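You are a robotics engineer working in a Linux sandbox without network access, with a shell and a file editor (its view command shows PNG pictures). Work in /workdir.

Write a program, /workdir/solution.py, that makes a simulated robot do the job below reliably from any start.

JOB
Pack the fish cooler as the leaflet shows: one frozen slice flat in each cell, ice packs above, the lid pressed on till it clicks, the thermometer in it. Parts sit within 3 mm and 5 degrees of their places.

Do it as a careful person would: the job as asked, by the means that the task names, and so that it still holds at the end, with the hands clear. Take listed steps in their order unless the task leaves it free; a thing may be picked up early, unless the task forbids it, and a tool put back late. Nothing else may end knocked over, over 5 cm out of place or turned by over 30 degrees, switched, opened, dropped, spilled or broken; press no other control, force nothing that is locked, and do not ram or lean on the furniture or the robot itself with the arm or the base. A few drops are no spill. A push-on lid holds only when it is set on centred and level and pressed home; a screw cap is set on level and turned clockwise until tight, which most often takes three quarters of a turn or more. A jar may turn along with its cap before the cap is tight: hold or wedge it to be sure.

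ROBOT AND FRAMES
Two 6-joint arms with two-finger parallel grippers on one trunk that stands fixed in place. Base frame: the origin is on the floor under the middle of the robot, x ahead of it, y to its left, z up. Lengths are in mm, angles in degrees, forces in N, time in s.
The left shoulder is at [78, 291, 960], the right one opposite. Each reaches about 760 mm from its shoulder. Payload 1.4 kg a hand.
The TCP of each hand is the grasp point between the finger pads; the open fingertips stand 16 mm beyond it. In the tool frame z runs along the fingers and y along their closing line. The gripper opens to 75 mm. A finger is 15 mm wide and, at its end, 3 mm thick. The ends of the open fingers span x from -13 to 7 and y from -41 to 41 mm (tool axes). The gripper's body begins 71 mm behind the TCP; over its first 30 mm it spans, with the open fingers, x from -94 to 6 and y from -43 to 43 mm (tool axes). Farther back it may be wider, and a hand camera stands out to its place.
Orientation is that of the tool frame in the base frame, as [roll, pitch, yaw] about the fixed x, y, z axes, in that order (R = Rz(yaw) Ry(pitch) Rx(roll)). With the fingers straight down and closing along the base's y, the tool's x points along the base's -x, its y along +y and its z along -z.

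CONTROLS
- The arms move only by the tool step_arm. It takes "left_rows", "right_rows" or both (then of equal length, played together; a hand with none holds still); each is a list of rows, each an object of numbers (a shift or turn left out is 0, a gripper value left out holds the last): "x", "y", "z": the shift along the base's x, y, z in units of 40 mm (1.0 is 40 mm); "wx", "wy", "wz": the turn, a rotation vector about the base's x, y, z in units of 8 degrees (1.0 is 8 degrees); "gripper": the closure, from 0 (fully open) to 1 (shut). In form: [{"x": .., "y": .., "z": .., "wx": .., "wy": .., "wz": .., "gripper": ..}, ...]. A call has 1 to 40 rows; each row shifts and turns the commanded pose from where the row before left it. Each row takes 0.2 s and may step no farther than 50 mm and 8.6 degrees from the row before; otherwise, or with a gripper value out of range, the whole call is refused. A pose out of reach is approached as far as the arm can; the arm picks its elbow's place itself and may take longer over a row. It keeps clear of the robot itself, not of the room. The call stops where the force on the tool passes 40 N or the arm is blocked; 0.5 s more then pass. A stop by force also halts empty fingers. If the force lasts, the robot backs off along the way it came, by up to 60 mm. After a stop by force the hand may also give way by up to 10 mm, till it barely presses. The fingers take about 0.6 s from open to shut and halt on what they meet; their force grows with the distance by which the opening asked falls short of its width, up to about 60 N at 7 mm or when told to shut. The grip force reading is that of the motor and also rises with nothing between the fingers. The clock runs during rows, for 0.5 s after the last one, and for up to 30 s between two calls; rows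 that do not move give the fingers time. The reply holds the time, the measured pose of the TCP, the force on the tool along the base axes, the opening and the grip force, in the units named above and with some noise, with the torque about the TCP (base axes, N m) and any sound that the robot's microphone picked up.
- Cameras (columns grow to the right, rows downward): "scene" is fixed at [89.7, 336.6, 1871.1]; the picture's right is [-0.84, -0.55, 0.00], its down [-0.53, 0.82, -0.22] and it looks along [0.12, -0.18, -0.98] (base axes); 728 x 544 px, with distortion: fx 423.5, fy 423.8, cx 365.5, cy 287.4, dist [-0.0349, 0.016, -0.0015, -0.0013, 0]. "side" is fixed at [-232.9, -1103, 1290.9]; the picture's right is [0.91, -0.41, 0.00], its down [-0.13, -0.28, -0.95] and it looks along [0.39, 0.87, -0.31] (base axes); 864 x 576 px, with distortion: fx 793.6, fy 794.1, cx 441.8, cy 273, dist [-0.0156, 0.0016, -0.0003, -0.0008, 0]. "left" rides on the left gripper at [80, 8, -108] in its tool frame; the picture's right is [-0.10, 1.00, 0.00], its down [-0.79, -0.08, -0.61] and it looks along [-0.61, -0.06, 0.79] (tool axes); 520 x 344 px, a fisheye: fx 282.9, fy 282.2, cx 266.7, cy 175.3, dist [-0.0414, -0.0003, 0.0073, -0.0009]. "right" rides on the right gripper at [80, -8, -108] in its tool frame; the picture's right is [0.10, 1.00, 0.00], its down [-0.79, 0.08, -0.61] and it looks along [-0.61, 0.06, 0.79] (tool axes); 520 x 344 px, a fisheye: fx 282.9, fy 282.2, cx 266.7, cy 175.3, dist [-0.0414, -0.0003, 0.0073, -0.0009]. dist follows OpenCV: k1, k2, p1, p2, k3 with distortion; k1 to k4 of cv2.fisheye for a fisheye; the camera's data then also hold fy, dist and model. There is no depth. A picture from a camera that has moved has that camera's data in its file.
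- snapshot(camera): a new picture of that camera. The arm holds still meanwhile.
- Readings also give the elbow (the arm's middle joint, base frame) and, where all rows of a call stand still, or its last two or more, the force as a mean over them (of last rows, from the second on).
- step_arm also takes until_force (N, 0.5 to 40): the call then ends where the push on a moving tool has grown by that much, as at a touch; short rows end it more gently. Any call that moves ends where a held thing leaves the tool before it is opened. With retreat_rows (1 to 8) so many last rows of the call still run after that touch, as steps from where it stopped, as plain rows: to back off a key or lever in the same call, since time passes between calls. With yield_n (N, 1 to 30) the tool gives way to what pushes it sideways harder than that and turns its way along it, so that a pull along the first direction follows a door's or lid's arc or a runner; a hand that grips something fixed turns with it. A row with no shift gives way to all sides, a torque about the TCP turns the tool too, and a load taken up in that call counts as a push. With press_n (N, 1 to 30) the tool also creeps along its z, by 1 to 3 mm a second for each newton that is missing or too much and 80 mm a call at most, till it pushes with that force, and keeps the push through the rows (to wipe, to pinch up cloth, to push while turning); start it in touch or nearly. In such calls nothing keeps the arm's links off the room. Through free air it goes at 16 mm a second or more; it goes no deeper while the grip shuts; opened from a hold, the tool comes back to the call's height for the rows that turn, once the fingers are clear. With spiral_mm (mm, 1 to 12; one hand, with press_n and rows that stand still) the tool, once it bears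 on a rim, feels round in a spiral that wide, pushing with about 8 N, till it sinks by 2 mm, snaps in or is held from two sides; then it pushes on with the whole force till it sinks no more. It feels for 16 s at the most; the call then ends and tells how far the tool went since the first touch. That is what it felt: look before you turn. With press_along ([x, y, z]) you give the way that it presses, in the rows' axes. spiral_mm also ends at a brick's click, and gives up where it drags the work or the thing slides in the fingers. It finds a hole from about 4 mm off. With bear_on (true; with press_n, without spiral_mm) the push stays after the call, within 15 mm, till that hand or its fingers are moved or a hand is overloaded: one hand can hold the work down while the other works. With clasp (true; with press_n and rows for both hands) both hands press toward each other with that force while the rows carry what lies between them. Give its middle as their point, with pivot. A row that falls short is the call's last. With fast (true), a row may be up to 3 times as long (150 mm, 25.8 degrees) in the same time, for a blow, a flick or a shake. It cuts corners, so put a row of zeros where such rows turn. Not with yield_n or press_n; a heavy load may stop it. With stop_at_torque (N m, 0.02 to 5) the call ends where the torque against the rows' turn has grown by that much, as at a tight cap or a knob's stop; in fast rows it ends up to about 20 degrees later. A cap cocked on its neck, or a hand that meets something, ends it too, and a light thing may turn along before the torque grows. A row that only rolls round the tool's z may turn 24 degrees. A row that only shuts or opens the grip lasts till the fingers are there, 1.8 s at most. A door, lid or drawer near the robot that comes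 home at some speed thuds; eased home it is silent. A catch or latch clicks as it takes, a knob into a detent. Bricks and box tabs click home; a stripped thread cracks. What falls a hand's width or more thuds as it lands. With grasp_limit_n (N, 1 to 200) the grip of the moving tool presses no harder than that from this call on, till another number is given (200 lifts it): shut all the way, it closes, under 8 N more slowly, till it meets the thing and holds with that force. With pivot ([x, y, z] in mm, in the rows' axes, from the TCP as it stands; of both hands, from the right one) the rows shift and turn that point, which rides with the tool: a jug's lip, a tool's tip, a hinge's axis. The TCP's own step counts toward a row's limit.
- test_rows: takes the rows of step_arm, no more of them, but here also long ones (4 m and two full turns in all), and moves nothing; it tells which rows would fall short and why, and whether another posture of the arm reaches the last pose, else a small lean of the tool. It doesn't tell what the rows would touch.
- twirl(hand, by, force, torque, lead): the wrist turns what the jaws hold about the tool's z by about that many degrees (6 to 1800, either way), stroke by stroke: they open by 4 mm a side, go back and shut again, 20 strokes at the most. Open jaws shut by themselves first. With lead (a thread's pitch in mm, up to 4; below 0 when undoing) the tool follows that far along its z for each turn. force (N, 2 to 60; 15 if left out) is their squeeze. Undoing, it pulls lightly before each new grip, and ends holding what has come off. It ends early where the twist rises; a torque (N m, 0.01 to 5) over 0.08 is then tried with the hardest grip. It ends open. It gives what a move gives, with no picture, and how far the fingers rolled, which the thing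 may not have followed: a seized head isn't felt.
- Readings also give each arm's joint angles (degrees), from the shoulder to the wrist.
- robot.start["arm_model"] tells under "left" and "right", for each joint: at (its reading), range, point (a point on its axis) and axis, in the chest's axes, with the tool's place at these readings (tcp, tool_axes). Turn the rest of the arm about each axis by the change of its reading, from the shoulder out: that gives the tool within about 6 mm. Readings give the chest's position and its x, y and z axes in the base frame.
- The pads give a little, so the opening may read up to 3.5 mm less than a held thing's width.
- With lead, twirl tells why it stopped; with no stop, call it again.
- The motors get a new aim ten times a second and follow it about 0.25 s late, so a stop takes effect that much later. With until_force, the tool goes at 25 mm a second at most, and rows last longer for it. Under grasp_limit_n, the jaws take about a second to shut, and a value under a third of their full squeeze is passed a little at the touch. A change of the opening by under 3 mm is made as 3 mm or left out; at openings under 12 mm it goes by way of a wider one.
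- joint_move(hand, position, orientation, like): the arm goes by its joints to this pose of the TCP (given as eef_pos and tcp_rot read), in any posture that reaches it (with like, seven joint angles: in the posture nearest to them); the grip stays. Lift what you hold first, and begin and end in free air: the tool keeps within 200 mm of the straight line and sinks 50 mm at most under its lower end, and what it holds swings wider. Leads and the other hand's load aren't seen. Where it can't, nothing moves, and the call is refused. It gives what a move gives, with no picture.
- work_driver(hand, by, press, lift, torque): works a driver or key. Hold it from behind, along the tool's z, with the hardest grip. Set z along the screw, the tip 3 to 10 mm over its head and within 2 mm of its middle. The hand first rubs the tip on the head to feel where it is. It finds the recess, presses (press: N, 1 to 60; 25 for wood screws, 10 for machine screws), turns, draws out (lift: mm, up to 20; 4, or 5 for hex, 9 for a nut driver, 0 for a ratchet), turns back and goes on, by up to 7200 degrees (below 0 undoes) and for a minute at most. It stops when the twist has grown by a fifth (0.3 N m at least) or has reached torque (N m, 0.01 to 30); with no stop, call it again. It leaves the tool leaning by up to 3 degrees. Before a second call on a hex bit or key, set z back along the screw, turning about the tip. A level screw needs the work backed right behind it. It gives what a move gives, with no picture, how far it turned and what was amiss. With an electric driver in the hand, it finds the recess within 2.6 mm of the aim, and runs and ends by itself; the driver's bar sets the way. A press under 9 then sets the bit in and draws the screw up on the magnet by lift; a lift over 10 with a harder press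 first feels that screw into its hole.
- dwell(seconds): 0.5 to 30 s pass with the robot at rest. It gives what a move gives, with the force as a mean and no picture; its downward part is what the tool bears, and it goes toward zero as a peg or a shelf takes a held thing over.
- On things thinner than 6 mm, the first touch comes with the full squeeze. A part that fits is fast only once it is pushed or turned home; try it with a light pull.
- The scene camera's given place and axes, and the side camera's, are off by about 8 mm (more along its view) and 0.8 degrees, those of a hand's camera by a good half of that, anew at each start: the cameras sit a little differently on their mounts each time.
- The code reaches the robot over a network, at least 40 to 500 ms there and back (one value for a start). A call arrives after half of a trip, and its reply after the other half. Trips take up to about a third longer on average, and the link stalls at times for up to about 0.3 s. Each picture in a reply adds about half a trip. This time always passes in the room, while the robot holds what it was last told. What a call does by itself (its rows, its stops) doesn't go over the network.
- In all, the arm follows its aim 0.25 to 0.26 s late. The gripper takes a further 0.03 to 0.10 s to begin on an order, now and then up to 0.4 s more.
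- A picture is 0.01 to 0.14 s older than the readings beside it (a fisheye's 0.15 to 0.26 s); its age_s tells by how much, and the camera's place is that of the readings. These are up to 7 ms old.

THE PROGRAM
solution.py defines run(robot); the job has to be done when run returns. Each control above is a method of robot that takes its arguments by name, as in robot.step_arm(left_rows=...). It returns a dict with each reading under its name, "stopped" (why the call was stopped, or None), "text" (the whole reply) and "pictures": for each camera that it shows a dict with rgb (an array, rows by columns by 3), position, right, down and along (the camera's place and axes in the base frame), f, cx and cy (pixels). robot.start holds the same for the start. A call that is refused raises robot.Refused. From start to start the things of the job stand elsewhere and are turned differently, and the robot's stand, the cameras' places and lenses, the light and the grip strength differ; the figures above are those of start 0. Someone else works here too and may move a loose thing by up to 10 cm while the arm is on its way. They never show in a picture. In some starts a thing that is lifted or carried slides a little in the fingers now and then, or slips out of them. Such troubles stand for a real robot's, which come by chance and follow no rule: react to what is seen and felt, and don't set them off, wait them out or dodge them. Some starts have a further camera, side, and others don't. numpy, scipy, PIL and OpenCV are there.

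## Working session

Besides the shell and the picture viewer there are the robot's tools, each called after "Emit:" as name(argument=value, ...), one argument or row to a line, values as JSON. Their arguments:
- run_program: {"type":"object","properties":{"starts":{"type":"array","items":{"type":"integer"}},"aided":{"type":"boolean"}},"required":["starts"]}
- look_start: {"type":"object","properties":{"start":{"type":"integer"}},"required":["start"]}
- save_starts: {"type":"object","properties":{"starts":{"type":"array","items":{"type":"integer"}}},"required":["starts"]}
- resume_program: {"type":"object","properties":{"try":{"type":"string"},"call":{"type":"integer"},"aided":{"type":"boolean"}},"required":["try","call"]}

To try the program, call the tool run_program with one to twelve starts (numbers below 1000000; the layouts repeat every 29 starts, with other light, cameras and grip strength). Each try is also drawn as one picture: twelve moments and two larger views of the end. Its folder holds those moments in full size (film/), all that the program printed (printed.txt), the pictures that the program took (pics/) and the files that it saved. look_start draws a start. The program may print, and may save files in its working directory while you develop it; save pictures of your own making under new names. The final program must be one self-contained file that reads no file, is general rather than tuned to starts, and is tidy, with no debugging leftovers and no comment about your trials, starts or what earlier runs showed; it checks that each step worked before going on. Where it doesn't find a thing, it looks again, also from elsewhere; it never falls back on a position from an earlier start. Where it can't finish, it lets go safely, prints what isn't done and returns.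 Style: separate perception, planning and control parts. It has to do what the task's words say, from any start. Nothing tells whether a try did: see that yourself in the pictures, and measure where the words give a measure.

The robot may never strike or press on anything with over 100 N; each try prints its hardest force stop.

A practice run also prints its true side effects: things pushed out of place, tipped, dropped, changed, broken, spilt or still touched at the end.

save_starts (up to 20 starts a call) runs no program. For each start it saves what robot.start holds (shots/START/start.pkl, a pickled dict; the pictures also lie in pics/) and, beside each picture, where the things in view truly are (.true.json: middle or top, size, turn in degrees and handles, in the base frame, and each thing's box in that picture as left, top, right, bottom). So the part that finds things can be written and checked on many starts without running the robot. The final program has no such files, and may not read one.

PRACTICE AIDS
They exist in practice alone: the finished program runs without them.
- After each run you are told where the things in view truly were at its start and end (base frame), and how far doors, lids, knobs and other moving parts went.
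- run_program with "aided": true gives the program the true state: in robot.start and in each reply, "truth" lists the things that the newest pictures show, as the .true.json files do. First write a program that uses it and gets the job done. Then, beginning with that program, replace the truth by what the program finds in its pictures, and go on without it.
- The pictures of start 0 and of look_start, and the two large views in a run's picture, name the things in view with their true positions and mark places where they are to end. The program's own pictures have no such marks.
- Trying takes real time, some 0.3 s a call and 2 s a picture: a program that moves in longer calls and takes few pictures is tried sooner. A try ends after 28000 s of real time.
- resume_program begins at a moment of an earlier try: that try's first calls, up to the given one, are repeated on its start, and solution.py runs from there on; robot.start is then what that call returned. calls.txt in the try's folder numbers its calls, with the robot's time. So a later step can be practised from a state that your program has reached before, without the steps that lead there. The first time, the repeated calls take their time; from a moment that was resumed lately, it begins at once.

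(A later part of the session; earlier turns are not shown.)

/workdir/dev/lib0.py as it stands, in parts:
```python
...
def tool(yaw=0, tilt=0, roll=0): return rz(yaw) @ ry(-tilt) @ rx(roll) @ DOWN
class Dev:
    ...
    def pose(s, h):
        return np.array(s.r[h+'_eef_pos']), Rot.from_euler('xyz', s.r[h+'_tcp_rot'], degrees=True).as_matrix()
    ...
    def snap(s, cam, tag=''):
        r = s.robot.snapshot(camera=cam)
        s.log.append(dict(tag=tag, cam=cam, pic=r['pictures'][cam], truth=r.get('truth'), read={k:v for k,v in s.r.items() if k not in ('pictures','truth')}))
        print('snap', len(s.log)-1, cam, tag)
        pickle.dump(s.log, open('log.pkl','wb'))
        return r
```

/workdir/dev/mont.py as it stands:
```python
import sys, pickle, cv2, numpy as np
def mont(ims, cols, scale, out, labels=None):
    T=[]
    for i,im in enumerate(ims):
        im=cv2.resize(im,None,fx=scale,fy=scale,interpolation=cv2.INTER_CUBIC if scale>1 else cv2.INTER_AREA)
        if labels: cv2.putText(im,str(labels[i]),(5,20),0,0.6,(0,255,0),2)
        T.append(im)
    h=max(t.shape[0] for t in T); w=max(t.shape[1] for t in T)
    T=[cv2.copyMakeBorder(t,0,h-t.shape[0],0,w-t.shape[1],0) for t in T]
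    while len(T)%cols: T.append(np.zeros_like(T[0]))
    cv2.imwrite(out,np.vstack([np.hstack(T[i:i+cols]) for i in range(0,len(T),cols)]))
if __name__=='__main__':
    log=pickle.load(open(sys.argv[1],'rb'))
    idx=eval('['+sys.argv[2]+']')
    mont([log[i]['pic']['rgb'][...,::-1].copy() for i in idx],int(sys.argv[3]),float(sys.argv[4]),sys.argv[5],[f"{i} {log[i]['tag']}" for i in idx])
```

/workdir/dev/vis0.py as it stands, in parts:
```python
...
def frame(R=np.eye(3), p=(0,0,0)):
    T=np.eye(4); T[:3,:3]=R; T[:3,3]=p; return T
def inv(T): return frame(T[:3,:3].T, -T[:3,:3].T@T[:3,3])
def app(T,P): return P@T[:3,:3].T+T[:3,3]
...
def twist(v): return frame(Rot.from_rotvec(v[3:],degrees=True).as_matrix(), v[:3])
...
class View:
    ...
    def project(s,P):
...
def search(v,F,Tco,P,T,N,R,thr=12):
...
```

```bash
cd /workdir; python3 - <<'E'
import pickle, cv2, sys, numpy as np
sys.path.insert(0,'dev')
from mont import mont
ims=[]
for s,idx in ((0,(16,17,19)),(15,(28,29,31))):
    log=pickle.load(open(f'runs/006_start{s}/log.pkl','rb'))
    for i in idx: ims.append((255*(log[i]['pic']['rgb'][120:,80:460,::-1]/255.)**0.6).astype(np.uint8))
mont(ims,3,1.7,'v/a.png')
for s in range(0,40,5):
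    st=pickle.load(open(f'shots/{s}/start.pkl','rb'))
    print(s,[(c,st['pictures'][c]['f'],st['pictures'][c]['cx'],st['pictures'][c]['cy'],st['pictures'][c]['rgb'].shape[:2]) for c in ('left','right','scene')])
from vis0 import *
for s in (0,5,9):
    st=pickle.load(open(f'shots/{s}/start.pkl','rb'))
    for h in ('left','right'):
        G=frame(Rot.from_euler('xyz',st[h+'_tcp_rot'],degrees=True).as_matrix(),st[h+'_eef_pos'])
        print(s,h,np.round(inv(G)@View(st['pictures'][h]).T,3)[:3].tolist())
E
```

```text
0 [('left', 282.9, 266.7, 175.3, (344, 520)), ('right', 282.9, 266.7, 175.3, (344, 520)), ('scene', 423.5, 365.5, 287.4, (544, 728))]
5 [('left', 282.9, 266.7, 175.3, (344, 520)), ('right', 282.9, 266.7, 175.3, (344, 520)), ('scene', 702.5, 365.5, 287.4, (544, 728))]
10 [('left', 282.9, 266.7, 175.3, (344, 520)), ('right', 282.9, 266.7, 175.3, (344, 520)), ('scene', 720.6, 365.5, 287.4, (544, 728))]
15 [('left', 282.9, 266.7, 175.3, (344, 520)), ('right', 282.9, 266.7, 175.3, (344, 520)), ('scene', 519.5, 365.5, 287.4, (544, 728))]
20 [('left', 282.9, 266.7, 175.3, (344, 520)), ('right', 282.9, 266.7, 175.3, (344, 520)), ('scene', 478.0, 365.5, 287.4, (544, 728))]
25 [('left', 282.9, 266.7, 175.3, (344, 520)), ('right', 282.9, 266.7, 175.3, (344, 520)), ('scene', 506.3, 365.5, 287.4, (544, 728))]
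30 [('left', 282.9, 266.7, 175.3, (344, 520)), ('right', 282.9, 266.7, 175.3, (344, 520)), ('scene', 718.5, 365.5, 287.4, (544, 728))]
35 [('left', 282.9, 266.7, 175.3, (344, 520)), ('right', 282.9, 266.7, 175.3, (344, 520)), ('scene', 506.3, 365.5, 287.4, (544, 728))]
0 left [[-0.1, -0.786, -0.611, 79.428], [0.995, -0.077, -0.063, 9.191], [0.002, -0.614, 0.789, -109.402]]
0 right [[0.096, -0.786, -0.611, 79.864], [0.995, 0.076, 0.057, -7.737], [0.002, -0.614, 0.79, -107.224]]
5 left [[-0.097, -0.788, -0.608, 81.055], [0.995, -0.077, -0.06, 7.512], [0.001, -0.611, 0.791, -109.583]]
5 right [[0.097, -0.787, -0.609, 80.114], [0.995, 0.077, 0.058, -7.385], [0.001, -0.612, 0.791, -106.913]]
9 left [[-0.098, -0.788, -0.608, 78.88], [0.995, -0.077, -0.061, 8.247], [0.001, -0.611, 0.792, -109.335]]
9 right [[0.096, -0.788, -0.608, 80.477], [0.995, 0.077, 0.058, -8.084], [0.001, -0.611, 0.792, -106.602]]
```

View /workdir/v/a.png

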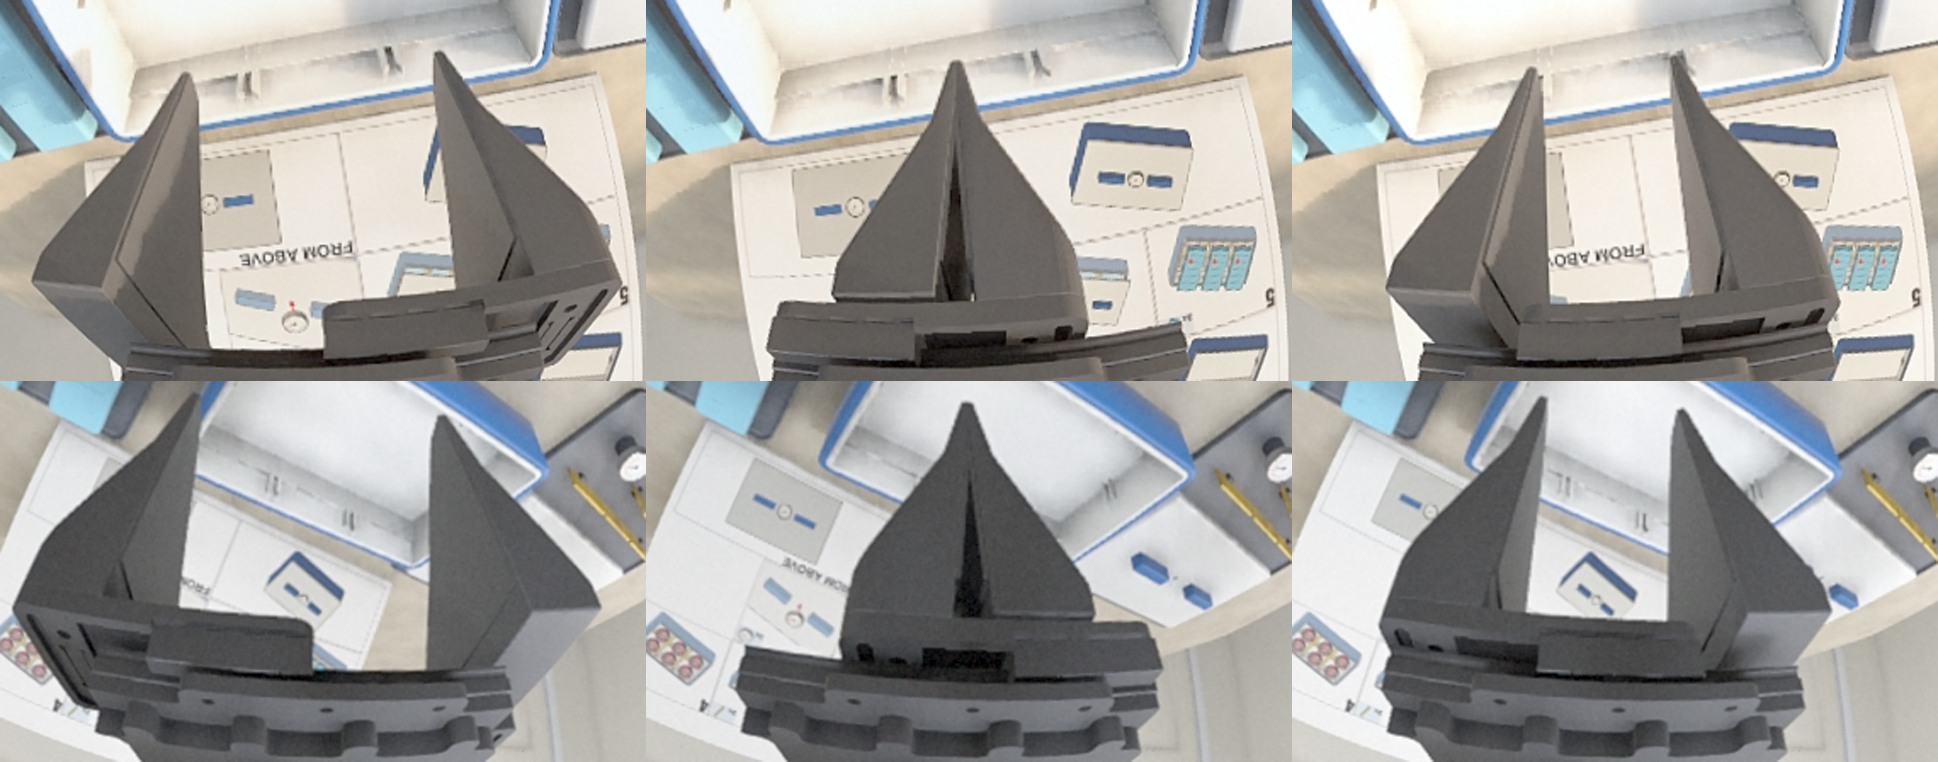

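```bash
cd /workdir/dev; cat > t4.py <<'E'
from vis0 import *
from mont import mont
from scipy.optimize import least_squares
np.set_printoptions(precision=1,suppress=True,linewidth=200)
def tcp(r,h): return frame(Rot.from_euler('xyz',r[h+'_tcp_rot'],degrees=True).as_matrix(),r[h+'_eef_pos'])
NOM={'left':None,'right':None}
sets=[]
for s in (0,15,23,25):
    log=pickle.load(open(f'../runs/006_start{s}/log.pkl','rb'))
    for h,idx in (('left',(8,9,16,17,18,19,20)),('right',(22,23,28,29,30,31,32))):
        vs=[(View(log[i]['pic']),log[i]['read'][h+'_grip_width']) for i in idx]
        GC=inv(tcp(log[idx[0]]['read'],h))@vs[0][0].T
        sets.append(dict(h=h,vs=vs,GC=GC,s=s))
for s in range(1,30):
    if s in (15,23,25): continue
    st=pickle.load(open(f'../shots/{s}/start.pkl','rb'))
    for h in ('left','right'):
        v=View(st['pictures'][h]); sets.append(dict(h=h,vs=[(v,75.)],GC=inv(tcp(st,h))@v.T,s=s))
ZO=np.array([13,5,-5,-15,-25,-35,-45.]); ZI=np.array([15,5,-5,-15,-25,-35.])
def model(p,w):
    t=p[:7]; xf=p[7]+p[8]*(16-ZO)/60; xr=p[9:15]; u=p[15]*(16-ZI)/50
    C=[np.c_[xf,t,ZO],np.c_[xr,u,ZI]]; P=[];T=[];N=[]
    for sy in (1,-1):
        for c,nn in zip(C,((0,1,0),(0,-1,0))):
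            for a,b in zip(c[:-1],c[1:]):
                for f in (.125,.375,.625,.875):
                    P.append((a+f*(b-a)+(0,w/2,0))*(1,sy,1)); T.append((b-a)*(1,sy,1)/np.linalg.norm(b-a)); N.append(np.array(nn)*(1,sy,1))
        for dy in (.6,1.0,1.4):
            P.append((p[16],sy*(w/2+dy),16));T.append((0,1,0));N.append((1,0,1))
    P,T,N=map(np.array,(P,T,N))
    keep=np.ones(len(P),bool)
    if w<35:
        for k in (0,47): keep[k+24:k+44]=False
    return P[keep],T[keep],N[keep].astype(float)
if __name__=='__main__':
    v=sets[0]['vs'][3][0]; GC=sets[0]['GC']
    p=np.r_[3,4.5,7,10.5,15,19,23, 6,0, -9,-16,-23,-30,-37,-44, 0, 6.]
    for S in sets:
        S['x']=np.zeros(6); S['F']=[np.log(v.rgb.mean(2)+15)*100 for v,w in S['vs']]
    sig=np.r_[4,4,4,.45,.45,.45]
    for rnd,R in enumerate((20,14,10,6,4,3,2.5,2)):
        for S in sets:
            S['obs']=[]
            for (v,w),F in zip(S['vs'],S['F']):
                P,T,N=model(p,w); S['obs'].append(search(v,F,inv(S['GC']@twist(S['x'])),P,T,N,R,30))
        def rs(S,p,x):
            o=[]
            for (v,w),(q,n,ok) in zip(S['vs'],S['obs']):
                P=model(p,w)[0]; o.append(((v.project(app(inv(S['GC']@twist(x)),P))-q)*n).sum(1)[ok])
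            return np.concatenate(o)
        for it in range(3):
            H=np.zeros((17,17)); g=np.zeros(17); keep=[]
            for S in sets:
                r=rs(S,p,S['x']); w=1/(1+(r/max(.5,R/4))**2)/.5**2/3
                Jx=np.array([(rs(S,p,S['x']+np.eye(6)[j]*1e-3)-r)/1e-3 for j in range(6)]).T
                Jp=np.array([(rs(S,p+np.eye(17)[j]*1e-3,S['x'])-r)/1e-3 for j in range(17)]).T
                A=Jx.T@(w[:,None]*Jx)+np.diag(sig**-2.); Bm=Jx.T@(w[:,None]*Jp); a=Jx.T@(w*r)+S['x']/sig**2
                H+=Jp.T@(w[:,None]*Jp)-Bm.T@np.linalg.solve(A,Bm); g+=Jp.T@(w*r)-Bm.T@np.linalg.solve(A,a); keep.append((A,Bm,a))
            dp=-np.linalg.solve(H+np.eye(17)*.05,g); p=p+dp
            for S,(A,Bm,a) in zip(sets,keep): S['x']=S['x']-np.linalg.solve(A,a+Bm@dp)
        print(R,p,np.median(abs(np.concatenate([rs(S,p,S['x']) for S in sets]))))
    X=np.array([(S['GC']@twist(S['x']))[:3,3]*(1,1 if S['h']=='left' else -1,1) for S in sets])
    print('true cam mean',X.mean(0),X.std(0)); print('rot std',np.array([S['x'][3:] for S in sets[:8]]).round(2).tolist())
    for S in sets[:8]: print(S['s'],S['h'],S['x'],(S['GC']@twist(S['x']))[:3,3])
    ims=[]
    for k,j in ((0,2),(0,3),(3,5),(10,0),(21,0),(30,0)):
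        S=sets[k]; v,w=S['vs'][j]; im=cv2.resize(v.p['rgb'][120:,80:460,::-1].copy(),None,fx=1.6,fy=1.6)
        for u in v.project(app(inv(S['GC']@twist(S['x'])),model(p,w)[0])): cv2.circle(im,tuple(np.round((u-(80,120)+.5)*1.6-.5).astype(int)),1,(0,255,0),-1)
        ims.append(im)
    mont(ims,3,1,'../v/a.png'); print(np.round(p,2).tolist())
E
time python3 t4.py
```

```text
20 [  2.5   4.    5.6   8.3  12.5  16.6  20.6   6.7   0.3  -8.1 -19.  -27.7 -35.1 -42.5 -50.1   1.8   6.1] 0.3535533714070056
14 [  2.3   3.8   5.3   7.8  12.1  16.1  20.2   6.7   0.4  -7.5 -18.4 -26.5 -33.8 -41.7 -49.6   1.8   6.1] 0.23423074807644806
10 [  2.2   3.7   5.2   7.5  11.7  15.8  19.8   6.6   0.5  -6.3 -17.6 -25.7 -33.2 -41.  -49.    1.8   5.5] 0.2008486872932956
6 [  2.2   3.6   5.1   7.2  11.4  15.4  19.4   6.4   0.7  -5.3 -16.7 -25.  -32.5 -40.3 -48.2   1.7   5. ] 0.17302660151997384
4 [  2.3   3.6   5.2   7.1  11.2  15.1  19.1   6.1   1.   -4.7 -16.1 -24.6 -32.1 -39.9 -47.8   1.7   4.5] 0.16025941691635553
3 [  2.5   3.8   5.3   7.2  11.2  15.1  19.    5.7   1.4  -4.2 -15.7 -24.3 -31.9 -39.7 -47.7   1.8   4.2] 0.1459425810145486
2.5 [  2.6   3.9   5.5   7.3  11.3  15.1  19.    5.5   1.5  -3.9 -15.5 -24.2 -31.8 -39.7 -47.7   1.8   4. ] 0.13874438624174537
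2 [  2.8   4.1   5.7   7.5  11.6  15.5  19.4   5.2   1.3  -3.4 -15.3 -24.2 -31.8 -39.8 -47.8   1.9   3.8] 0.12941833837106545
true cam mean [  79.7    7.7 -110. ] [3.4 2.4 4.5]
rot std [[0.63, 0.68, 0.18], [-0.31, 0.68, 0.34], [0.25, 0.24, 0.09], [-0.45, 0.56, -0.08], [0.13, 0.17, -0.12], [0.25, 0.39, 0.64], [-0.26, 0.33, -0.66], [-0.67, -0.19, -0.31]]
0 left [-0.5 -5.1 -0.7  0.6  0.7  0.2] [  83.8    8.7 -107.1]
0 right [-0.5  1.9 -6.1 -0.3  0.7  0.3] [  82.    -8.5 -113.3]
15 left [ 1.3 -1.  -3.2  0.2  0.2  0.1] [  83.1    8.5 -110.9]
15 right [-1.7  6.6 -4.5 -0.4  0.6 -0.1] [  77.5   -9.1 -115.1]
23 left [-2.5  1.5 -4.2  0.1  0.2 -0.1] [  82.4    4.6 -113.8]
23 right [ 0.9  1.3 -0.1  0.2  0.4  0.6] [  79.    -6.4 -108.4]
25 left [-1.6 -2.   0.1 -0.3  0.3 -0.7] [  80.8    5.1 -108.2]
25 right [ 0.8  5.7 -3.9 -0.7 -0.2 -0.3] [  78.1   -6.6 -113.6]
[2.78, 4.12, 5.67, 7.52, 11.56, 15.46, 19.4, 5.21, 1.29, -3.43, -15.29, -24.17, -31.82, -39.76, -47.81, 1.89, 3.75]
real	0m53.220s
user	0m52.720s
sys	0m0.556s
```

View /workdir/v/a.png

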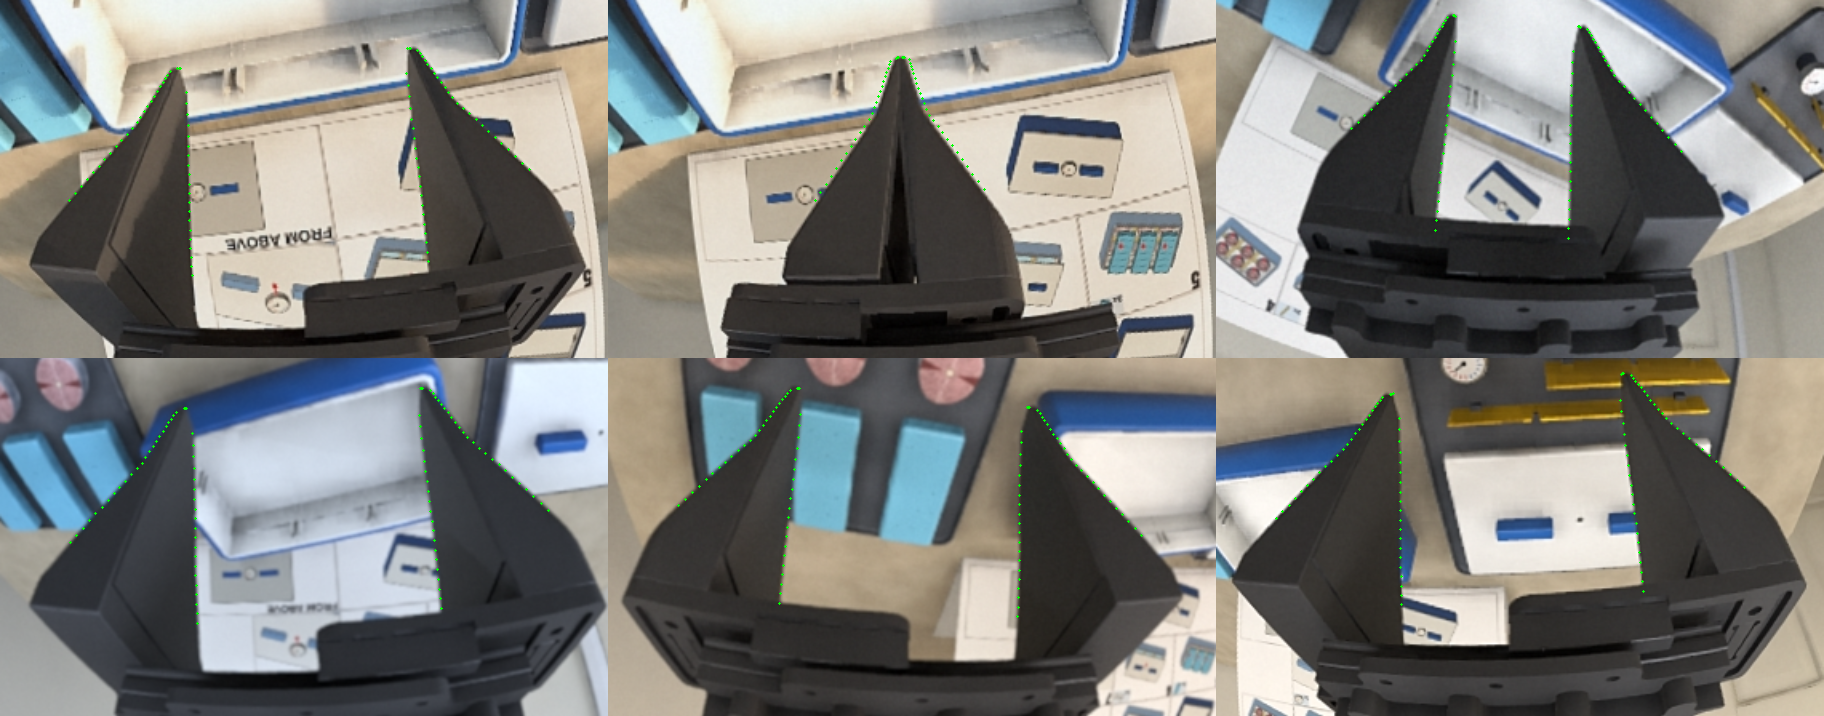

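```bash
cd /workdir/dev; cat > t5.py <<'E'
from vis0 import *
from mont import mont
D=pickle.load(open('cal.pkl','rb'))
def plane(v,Tco,o,a,b,ra,rb,k=14):
    A,B=np.meshgrid(np.arange(ra[0],ra[1],1/k),np.arange(rb[1],rb[0],-1/k))
    P=np.array(o)+A[...,None]*np.array(a)+B[...,None]*np.array(b)
    uv=v.project(app(Tco,P)).astype(np.float32)
    im=cv2.remap(v.rgb[...,::-1].copy(),uv[...,0],uv[...,1],cv2.INTER_CUBIC)
    lo,hi=np.percentile(im,[1,99]); im=np.clip((im-lo)/(hi-lo)*255,0,255).astype(np.uint8)
    for t in range(int(np.ceil(rb[0]/5))*5,int(rb[1]),5):
        y=int((rb[1]-t)*k); cv2.line(im,(0,y),(12,y),(0,0,255),1); cv2.putText(im,str(t),(14,y+4),0,.4,(0,0,255),1)
        for x in range(0,im.shape[1],k*5): cv2.circle(im,(x,y),1,(0,0,255),-1)
    for t in range(int(np.ceil(ra[0]/5))*5,int(ra[1]),5):
        x=int((t-ra[0])*k); cv2.line(im,(x,0),(x,12),(0,0,255),1); cv2.putText(im,str(t),(x-8,24),0,.4,(0,0,255),1)
    return im
if __name__=='__main__':
    s=15; log=pickle.load(open(f'../runs/006_start{s}/log.pkl','rb'))
    R={r['i']:r for r in D[s]['rows']}
    ims=[];lab=[]
    for i,o,a,ra in ((6,(114,0,0),(0,1,0),(-15,15)),(6,(108,0,0),(0,1,0),(-15,15)),(10,(-114,0,0),(0,1,0),(-15,15)),(10,(-108,0,0),(0,1,0),(-15,15)),(3,(108,0,0),(0,1,0),(-15,15)),
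                     (2,(0,75,0),(1,0,0),(-55,-25)),(2,(0,69,0),(1,0,0),(-55,-25)),(3,(0,69,0),(1,0,0),(25,55)),(10,(0,69,0),(1,0,0),(-55,-25)),(6,(0,69,0),(1,0,0),(25,55))):
        ims.append(plane(View(log[i]['pic']),R[i]['Tco'],o,a,(0,0,1),ra,(0,66),k=10)); lab.append(f'{i} {o[:2]}')
        print(i,o,inv(R[i]['Tco'])[:3,3].round())
    mont(ims,5,1,'../v/a.png')
E
python3 t5.py
```

```text
6 (114, 0, 0) [-32. -17. 216.]
6 (108, 0, 0) [-32. -17. 216.]
10 (-114, 0, 0) [ 21. -22. 229.]
10 (-108, 0, 0) [ 21. -22. 229.]
3 (108, 0, 0) [ 54. -66. 206.]
2 (0, 75, 0) [-63. -89. 170.]
2 (0, 69, 0) [-63. -89. 170.]
3 (0, 69, 0) [ 54. -66. 206.]
10 (0, 69, 0) [ 21. -22. 229.]
6 (0, 69, 0) [-32. -17. 216.]
```

View /workdir/v/a.png

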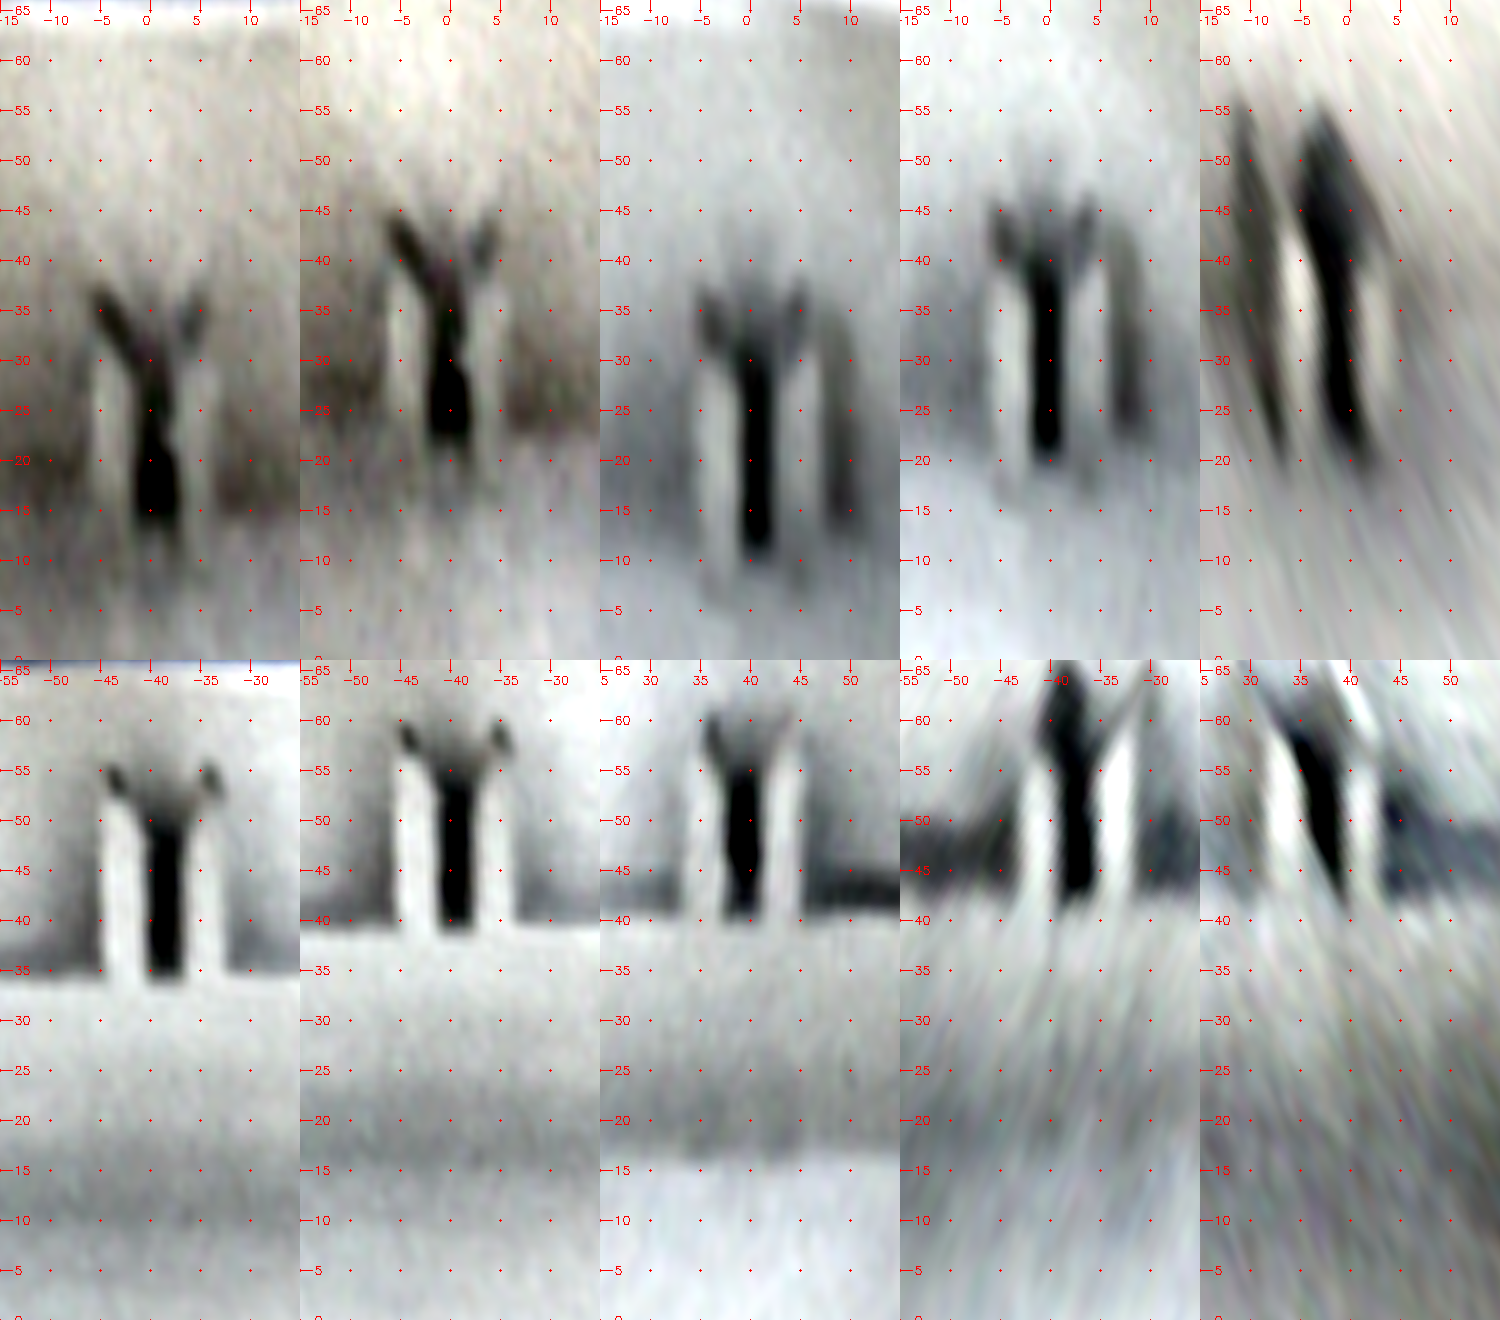

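```bash
cd /workdir/dev; cat > t6.py <<'E'
import re, pickle, numpy as np, ast
from lib0 import *
np.set_printoptions(precision=1,suppress=True,linewidth=200)
for s in (0,23):
    st=pickle.load(open(f'../runs/006_start{s}/start.pkl','rb'))
    b=[t for t in st['truth'] if 'base' in t['name']][0]['centre']
    P=[(-60,0,930,0,0),(0,0,880,0,10),(30,60,840,0,20),(30,-60,840,0,0),(20,-100,900,0,25),(-20,-40,850,-40,0),(0,-50,850,-85,0),(0,-60,900,-85,20),(0,0,900,0,0),(0,50,850,45,0),(0,60,850,80,0),(0,100,900,75,20),(-40,150,950,0,0),(-120,200,950,-30,0),(-130,50,930,-10,15),(-100,-130,930,0,0),(0,0,880,0,10)]
    L=[l for l in open(f'../runs/006_start{s}/printed.txt') if l.startswith('left t')]
    m=np.array(st['left_eef_pos']); cmd=m.copy(); Rm=Rot.from_euler('xyz',st['left_tcp_rot'],degrees=True).as_matrix(); Rc=Rm.copy()
    for (x,y,z,yaw,tilt),l in zip(P,L):
        a=[np.array(ast.literal_eval(t)) for t in re.findall(r'\[.*?\]',l)]
        t=np.array([b[0]+x,b[1]+y,z]); d=t-m; cmd=cmd+d; m=a[0]
        Rc=tool(yaw,tilt)@Rm.T@Rc; Rm=Rot.from_euler('xyz',a[1],degrees=True).as_matrix()
        print(s,'meas-target',m-t,'meas-cmd',m-cmd,Rot.from_matrix(Rm@Rc.T).as_rotvec(degrees=True),'F',a[2],'d',d.round())
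E
python3 t6.py
```

```text
0 meas-target [-2.6  0.4  2.2] meas-cmd [-2.6  0.4  2.2] [ 0.1 -0.7  0.1] F [-0.3 -0.9  0.9] d [ 66.  12. -83.]
0 meas-target [-0.2 -1.2 -0.3] meas-cmd [-2.8 -0.8  1.9] [-0.3  0.  -0.1] F [-0.9  0.5  0.1] d [ 63.  -0. -52.]
0 meas-target [ 1.9  1.5 -3.2] meas-cmd [-0.9  0.7 -1.3] [-0.1  0.4 -0. ] F [ 1.3  0.8 -0.8] d [ 30.  61. -40.]
0 meas-target [2.1 1.9 2.6] meas-cmd [1.2 2.6 1.3] [-0.2 -0.6 -0.1] F [-1.7  1.2 -0.3] d [  -2. -122.    3.]
0 meas-target [-3.8 -1.3 -4.4] meas-cmd [-2.6  1.3 -3.1] [ 0.   0.4 -0.1] F [ 2.2 -0.9  1.2] d [-12. -42.  57.]
0 meas-target [ 2.7 -1.2  4. ] meas-cmd [0.1 0.1 0.9] [-0.2 -0.2 -0.1] F [-1.6  0.6 -0.1] d [-36.  61. -46.]
0 meas-target [ 1.1  0.  -1.6] meas-cmd [ 1.2  0.1 -0.7] [-0.2 -0.   0.3] F [ 5.9 -2.4 -0.6] d [17. -9. -4.]
0 meas-target [-0.7 -1.4 -1.1] meas-cmd [ 0.5 -1.3 -1.8] [0.2 0.5 0.1] F [ 1.5 -1.   1.4] d [ -1. -10.  52.]
0 meas-target [0.1 0.2 2.4] meas-cmd [ 0.6 -1.1  0.6] [-0.2 -0.1 -0.3] F [-2.2  0.1 -0.3] d [ 1. 61.  1.]
0 meas-target [-0.1  0.9 -2.6] meas-cmd [ 0.5 -0.2 -2. ] [ 0.1  0.3 -0.2] F [ 6.8 -0.5  0. ] d [ -0.  50. -52.]
0 meas-target [-0.7 -1.  -0.1] meas-cmd [-0.2 -1.2 -2.1] [ 0.2  0.5 -0.3] F [ 1.5 -0.1  0.5] d [0. 9. 3.]
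0 meas-target [-0.5  1.  -1. ] meas-cmd [-0.7 -0.2 -3.1] [-0.1  0.3  0.3] F [3.7 0.4 0. ] d [ 1. 41. 50.]
0 meas-target [ 1.  -0.4  2.5] meas-cmd [ 0.3 -0.6 -0.6] [-0.  -0.5  0.1] F [-1.8 -0.6 -1.8] d [-40.  49.  51.]
0 meas-target [-1.5 -1.2  0.9] meas-cmd [-1.2 -1.8  0.3] [-0.4  0.1  0.1] F [ 1.8 -0.2  0.8] d [-81.  50.  -2.]
0 meas-target [1.5 0.1 0. ] meas-cmd [ 0.3 -1.7  0.3] [-0.3  0.3 -0.2] F [ 1.2 -0.2  0.8] d [  -8. -149.  -21.]
0 meas-target [ 0.3  3.7 -1.8] meas-cmd [ 0.6  2.  -1.5] [-0.2 -0.6 -0.2] F [-2.3  1.6 -0.9] d [  28. -180.    0.]
0 meas-target [ 0.5 -0.7  1.5] meas-cmd [1.1 1.3 0. ] [-0.  -0.5  0.1] F [ 4.6 -1.8  0.8] d [100. 126. -48.]
23 meas-target [-0.8  0.   0.4] meas-cmd [-0.8  0.   0.4] [-0.1 -0.1  0.1] F [-3.3  0.8 -0.8] d [  76. -326.  -40.]
23 meas-target [ 0.4 -1.4  2.7] meas-cmd [-0.4 -1.4  3.1] [-0.3 -0.1  0. ] F [-0.4 -0.6  0.3] d [ 61.   0. -50.]
23 meas-target [ 0.6  1.2 -4.2] meas-cmd [ 0.2 -0.2 -1.1] [-0.1  0.4  0.3] F [ 2.6 -1.  -0.3] d [ 30.  61. -43.]
23 meas-target [0.1 2.9 3. ] meas-cmd [0.3 2.7 1.9] [ 0.2 -0.2  0.1] F [-3.   2.  -0.3] d [  -1. -121.    4.]
23 meas-target [ 0.1 -2.3 -3.5] meas-cmd [ 0.4  0.4 -1.6] [-0.1  0.5 -0.1] F [ 2.6 -1.1  0. ] d [-10. -43.  57.]
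23 meas-target [-1.3 -0.3  3.4] meas-cmd [-0.9  0.1  1.8] [ 0.  -0.3  0.1] F [-4.8  2.7 -1.1] d [-40.  62. -46.]
23 meas-target [ 1.5  1.  -0.6] meas-cmd [0.6 1.1 1.2] [-0.2 -0.3  0.4] F [ 0.1 -1.4  0.2] d [ 21. -10.  -3.]
23 meas-target [-1.3 -1.8 -3.1] meas-cmd [-0.7 -0.7 -1.9] [ 0.4  0.2 -0.1] F [ 2.6 -0.9 -1.7] d [ -2. -11.  51.]
23 meas-target [-0.3 -0.3  3.2] meas-cmd [-1.  -1.   1.3] [-0.3 -0.1 -0.3] F [-2.6 -0.3 -0.8] d [ 1. 62.  3.]
23 meas-target [ 0.   1.4 -2.8] meas-cmd [-1.   0.4 -1.5] [ 0.1  0.4 -0.2] F [-1.3 -0.6 -0.5] d [  0.  50. -53.]
23 meas-target [ 0.  -1.3 -0.1] meas-cmd [-1.  -0.9 -1.6] [ 0.2  0.4 -0.3] F [ 0.8 -0.5  0.1] d [0. 9. 3.]
23 meas-target [0.5 0.8 0.2] meas-cmd [-0.5 -0.1 -1.4] [-0.3  0.5  0.4] F [ 1.3 -0.9 -0.1] d [ 0. 41. 50.]
23 meas-target [ 1.  -0.3  2.1] meas-cmd [ 0.5 -0.4  0.7] [ 0.3 -0.3  0.2] F [-0.9 -0.2 -0.6] d [-40.  49.  50.]
23 meas-target [ 2.2 -0.1 -0.6] meas-cmd [ 2.7 -0.5  0.1] [-0.2 -0.   0.2] F [ 1.6 -1.1  1.6] d [-81.  50.  -2.]
23 meas-target [-2.   1.   0.7] meas-cmd [0.7 0.5 0.8] [-0.5  0.4 -0. ] F [ 0.3 -0.7  0.6] d [ -12. -150.  -19.]
23 meas-target [2.  1.7 1.5] meas-cmd [2.7 2.2 2.3] [ 0.2 -0.1  0.2] F [ 1.  -0.7  0.5] d [  32. -181.   -1.]
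23 meas-target [-2.1 -2.5 -2.9] meas-cmd [ 0.6 -0.3 -0.6] [0.  0.6 0.3] F [-0.7 -1.   1. ] d [ 98. 128. -52.]
```

```bash
cd /workdir; cat > solution.py <<'E'
import sys; sys.path.insert(0,'/workdir/dev')
from lib0 import *
np.set_printoptions(precision=1,suppress=True,linewidth=200)
def run(robot):
    sys.stdout=open('out.txt','w',buffering=1)
    d = Dev(robot); L='left'
    pickle.dump(robot.start, open('start.pkl','wb'))
    b=[t for t in robot.start['truth'] if 'base' in t['name']][0]['centre']
    bx,by=b[0],b[1]
    S=dict(); S['p'],S['R']=d.pose(L)
    def path(ws,step=40,grip=None,**k):
        rows=[]
        for p,R in ws:
            dp=np.array(p)-S['p']; w=Rot.from_matrix(R@S['R'].T).as_rotvec(degrees=True)
            n=max(1,math.ceil(np.linalg.norm(dp)/step),math.ceil(np.linalg.norm(w)/8))
            row=dict(zip(['x','y','z','wx','wy','wz'],map(float,np.r_[dp/40/n,w/8/n])))
            if grip is not None: row['gripper']=grip
            rows+=[row]*n; S['p'],S['R']=np.array(p,float),R
        d.r=robot.step_arm(left_rows=rows,**k)
    def err(p,R):
        m,Rm=d.pose(L); return np.r_[m-p,Rot.from_matrix(Rm@R.T).as_rotvec(degrees=True)]
    T=[((0,0,870),tool(0,10)),((-20,40,850),tool(70,5)),((10,-40,860),tool(-60,15)),((20,60,850),tool(0,20))]
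    for mode in ('integ','dither','dither2'):
        for o,R in T:
            p=np.array([bx,by,0.])+o
            if mode=='integ':
                path([(p,R)]); print(mode,err(p,R),d.r['time_s'])
                for k in range(5):
                    e=err(p,R); path([(S['p']-e[:3],Rot.from_rotvec(-e[3:],degrees=True).as_matrix()@S['R'])]); print('   ',err(p,R),d.r['left_force'])
                    if k in(0,2,4): d.snap(L,mode)
            else:
                u=np.array([-.3,.7,.8]) if mode=='dither' else np.array([.6,.6,.6]); w=np.array([.3,.3,.3])*(mode=='dither2')
                def shake(p,R): return [(p+a*u,Rot.from_rotvec(a*w,degrees=True).as_matrix()@R) for a in (5,-4,3,-2.2,1.4,-.7,0)]
                path([(p,R)]+shake(p,R)); print(mode,err(p,R),d.r['time_s']); d.snap(L,mode)
                for k in range(2):
                    p=p+(1.5,-1,0)
                    path(shake(p,R)); print('   ',err(p,R),d.r['left_force'])
    # slow descents
    R=tool(0,10); p=np.array([bx,by,850.])
    path([(p+(0,0,30),R),(p,R)],grip=1.0); print('top',err(p,R)); d.snap(L,'desc')
    for k in range(1,9):
        q=p-(0,0,10*k); path([(q,R)],step=5); print('down',q[2],err(q,R),d.r['left_force']); d.snap(L,'desc')
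    for z in (766,763,760,757,754,750,745):
        q=np.array([bx,by,z]); path([(q,R)],step=3); print('press',q[2],err(q,R),d.r['left_force'],d.r['stopped']); d.snap(L,'press')
    path([(p,R)]); print('up',err(p,R))
    path([(p-(0,0,60),R)])
    path([(p-(0,0,100),R)],step=5,until_force=5); print(d.r['text'][:700])
    S['p'],S['R']=d.pose(L); p0,R0=d.pose(L)
    path([(p,R)]); print('up',err(p,R))
    R=tool(-90,0); p=np.array([bx-81,by,850.])
    path([(p,R)],grip=.4); path([(p-(0,0,50),R)],step=15); path([(p-(0,0,50),R)],grip=1.)
    path([(p-(85,0,50),R)],step=15); print(err(p-(85,0,50),R),d.r['left_force'])
    path([(p-(85,0,50),R)],grip=.5);path([(p-(85,0,-30),R)]); d.snap(L,'end')
E
```

```text
(no output)
```

Emit:
run_program(
  starts=[0,4],
  aided=true,
)

```text
start 0: the program ran to its end; ended at 180 s after 111 calls; force stops 0; side effects: none; picture: runs/007_start0/film.png
truly, at the start (base frame, mm): blue cooler base middle [415.0, 180.0, 771.0], turned -90.0 degrees; long divider middle [314.0, 478.0, 756.0], turned -89.0 degrees; cross divider middle [273.0, 523.0, 765.0], turned -89.0 degrees; cross divider middle [233.0, 523.0, 765.0], turned -89.0 degrees; frozen fish slice middle [249.0, -39.0, 753.0], turned -78.0 degrees; frozen fish slice middle [256.0, -130.0, 753.0], turned -92.0 degrees; frozen fish slice middle [256.0, -243.0, 753.0], turned 120.0 degrees; frozen fish slice middle [331.0, -32.0, 753.0], turned -95.0 degrees; frozen fish slice middle [338.0, -124.0, 753.0], turned -81.0 degrees; frozen fish slice middle [346.0, -215.0, 753.0], turned 90.0 degrees; ice pack middle [461.0, -22.0, 754.0], turned -86.0 degrees; ice pack middle [468.0, -114.0, 754.0], turned -86.0 degrees; ice pack middle [475.0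, -206.0, 754.0], turned -86.0 degrees; round thermometer middle [255.0, 388.0, 761.0], turned -89.0 degrees; white cooler lid middle [442.0, 480.0, 762.0], turned -89.0 degrees; right fish tray middle [382.0, -121.0, 745.0], turned -86.0 degrees
truly, at the end (base frame, mm): blue cooler base middle [344.0, 171.0, 771.0], turned -95.0 degrees; long divider middle [314.0, 478.0, 756.0], turned -89.0 degrees; cross divider middle [273.0, 523.0, 765.0], turned -89.0 degrees; cross divider middle [233.0, 523.0, 765.0], turned -89.0 degrees; frozen fish slice middle [249.0, -39.0, 753.0], turned -78.0 degrees; frozen fish slice middle [256.0, -130.0, 753.0], turned -92.0 degrees; frozen fish slice middle [256.0, -243.0, 753.0], turned 120.0 degrees; frozen fish slice middle [331.0, -32.0, 753.0], turned -95.0 degrees; frozen fish slice middle [338.0, -124.0, 753.0], turned -81.0 degrees; frozen fish slice middle [346.0, -215.0, 753.0], turned 90.0 degrees; ice pack middle [461.0, -22.0, 754.0], turned -86.0 degrees; ice pack middle [468.0, -114.0, 754.0], turned -86.0 degrees; ice pack middle [475.0, -206.0, 754.0], turned -86.0 degrees; round thermometer middle [255.0, 388.0, 761.0], turned -89.0 degrees; white cooler lid middle [442.0, 480.0, 762.0], turned -89.0 degrees; left fish tray middle [374.0, 479.0, 752.0], turned -89.0 degrees

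start 4: the program ran to its end; ended at 161 s after 111 calls; force stops 0; side effects: none; picture: runs/007_start4/film.png
truly, at the start (base frame, mm): blue cooler base middle [441.0, 169.0, 771.0], turned -82.0 degrees; long divider middle [311.0, 492.0, 756.0], turned -90.0 degrees; cross divider middle [271.0, 537.0, 765.0], turned -90.0 degrees; cross divider middle [231.0, 537.0, 765.0], turned -90.0 degrees; frozen fish slice middle [246.0, -47.0, 753.0], turned -81.0 degrees; frozen fish slice middle [248.0, -139.0, 753.0], turned -95.0 degrees; frozen fish slice middle [251.0, -231.0, 753.0], turned -86.0 degrees; frozen fish slice middle [329.0, -45.0, 753.0], turned -98.0 degrees; frozen fish slice middle [331.0, -137.0, 753.0], turned -84.0 degrees; frozen fish slice middle [334.0, -229.0, 753.0], turned 87.0 degrees; ice pack middle [460.0, -42.0, 754.0], turned -89.0 degrees; ice pack middle [462.0, -134.0, 754.0], turned -89.0 degrees; ice pack middle [464.0, -226.0, 754.0], turned -89.0 degrees; round thermometer middle [252.0, 402.0, 761.0], turned -90.0 degrees; white cooler lid middle [439.0, 493.0, 762.0], turned -90.0 degrees; right fish tray middle [375.0, -136.0, 745.0], turned -89.0 degrees
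truly, at the end (base frame, mm): blue cooler base middle [363.0, 165.0, 771.0], turned -86.0 degrees; long divider middle [311.0, 492.0, 756.0], turned -90.0 degrees; cross divider middle [271.0, 537.0, 765.0], turned -90.0 degrees; cross divider middle [231.0, 537.0, 765.0], turned -90.0 degrees; frozen fish slice middle [246.0, -47.0, 753.0], turned -81.0 degrees; frozen fish slice middle [248.0, -139.0, 753.0], turned -95.0 degrees; frozen fish slice middle [251.0, -231.0, 753.0], turned -86.0 degrees; frozen fish slice middle [329.0, -45.0, 753.0], turned -98.0 degrees; frozen fish slice middle [331.0, -137.0, 753.0], turned -84.0 degrees; frozen fish slice middle [334.0, -229.0, 753.0], turned 87.0 degrees; ice pack middle [460.0, -42.0, 754.0], turned -89.0 degrees; ice pack middle [462.0, -134.0, 754.0], turned -89.0 degrees; ice pack middle [464.0, -226.0, 754.0], turned -89.0 degrees; round thermometer middle [252.0, 402.0, 761.0], turned -90.0 degrees; white cooler lid middle [439.0, 493.0, 762.0], turned -90.0 degrees; right fish tray middle [375.0, -136.0, 745.0], turned -89.0 degrees
```

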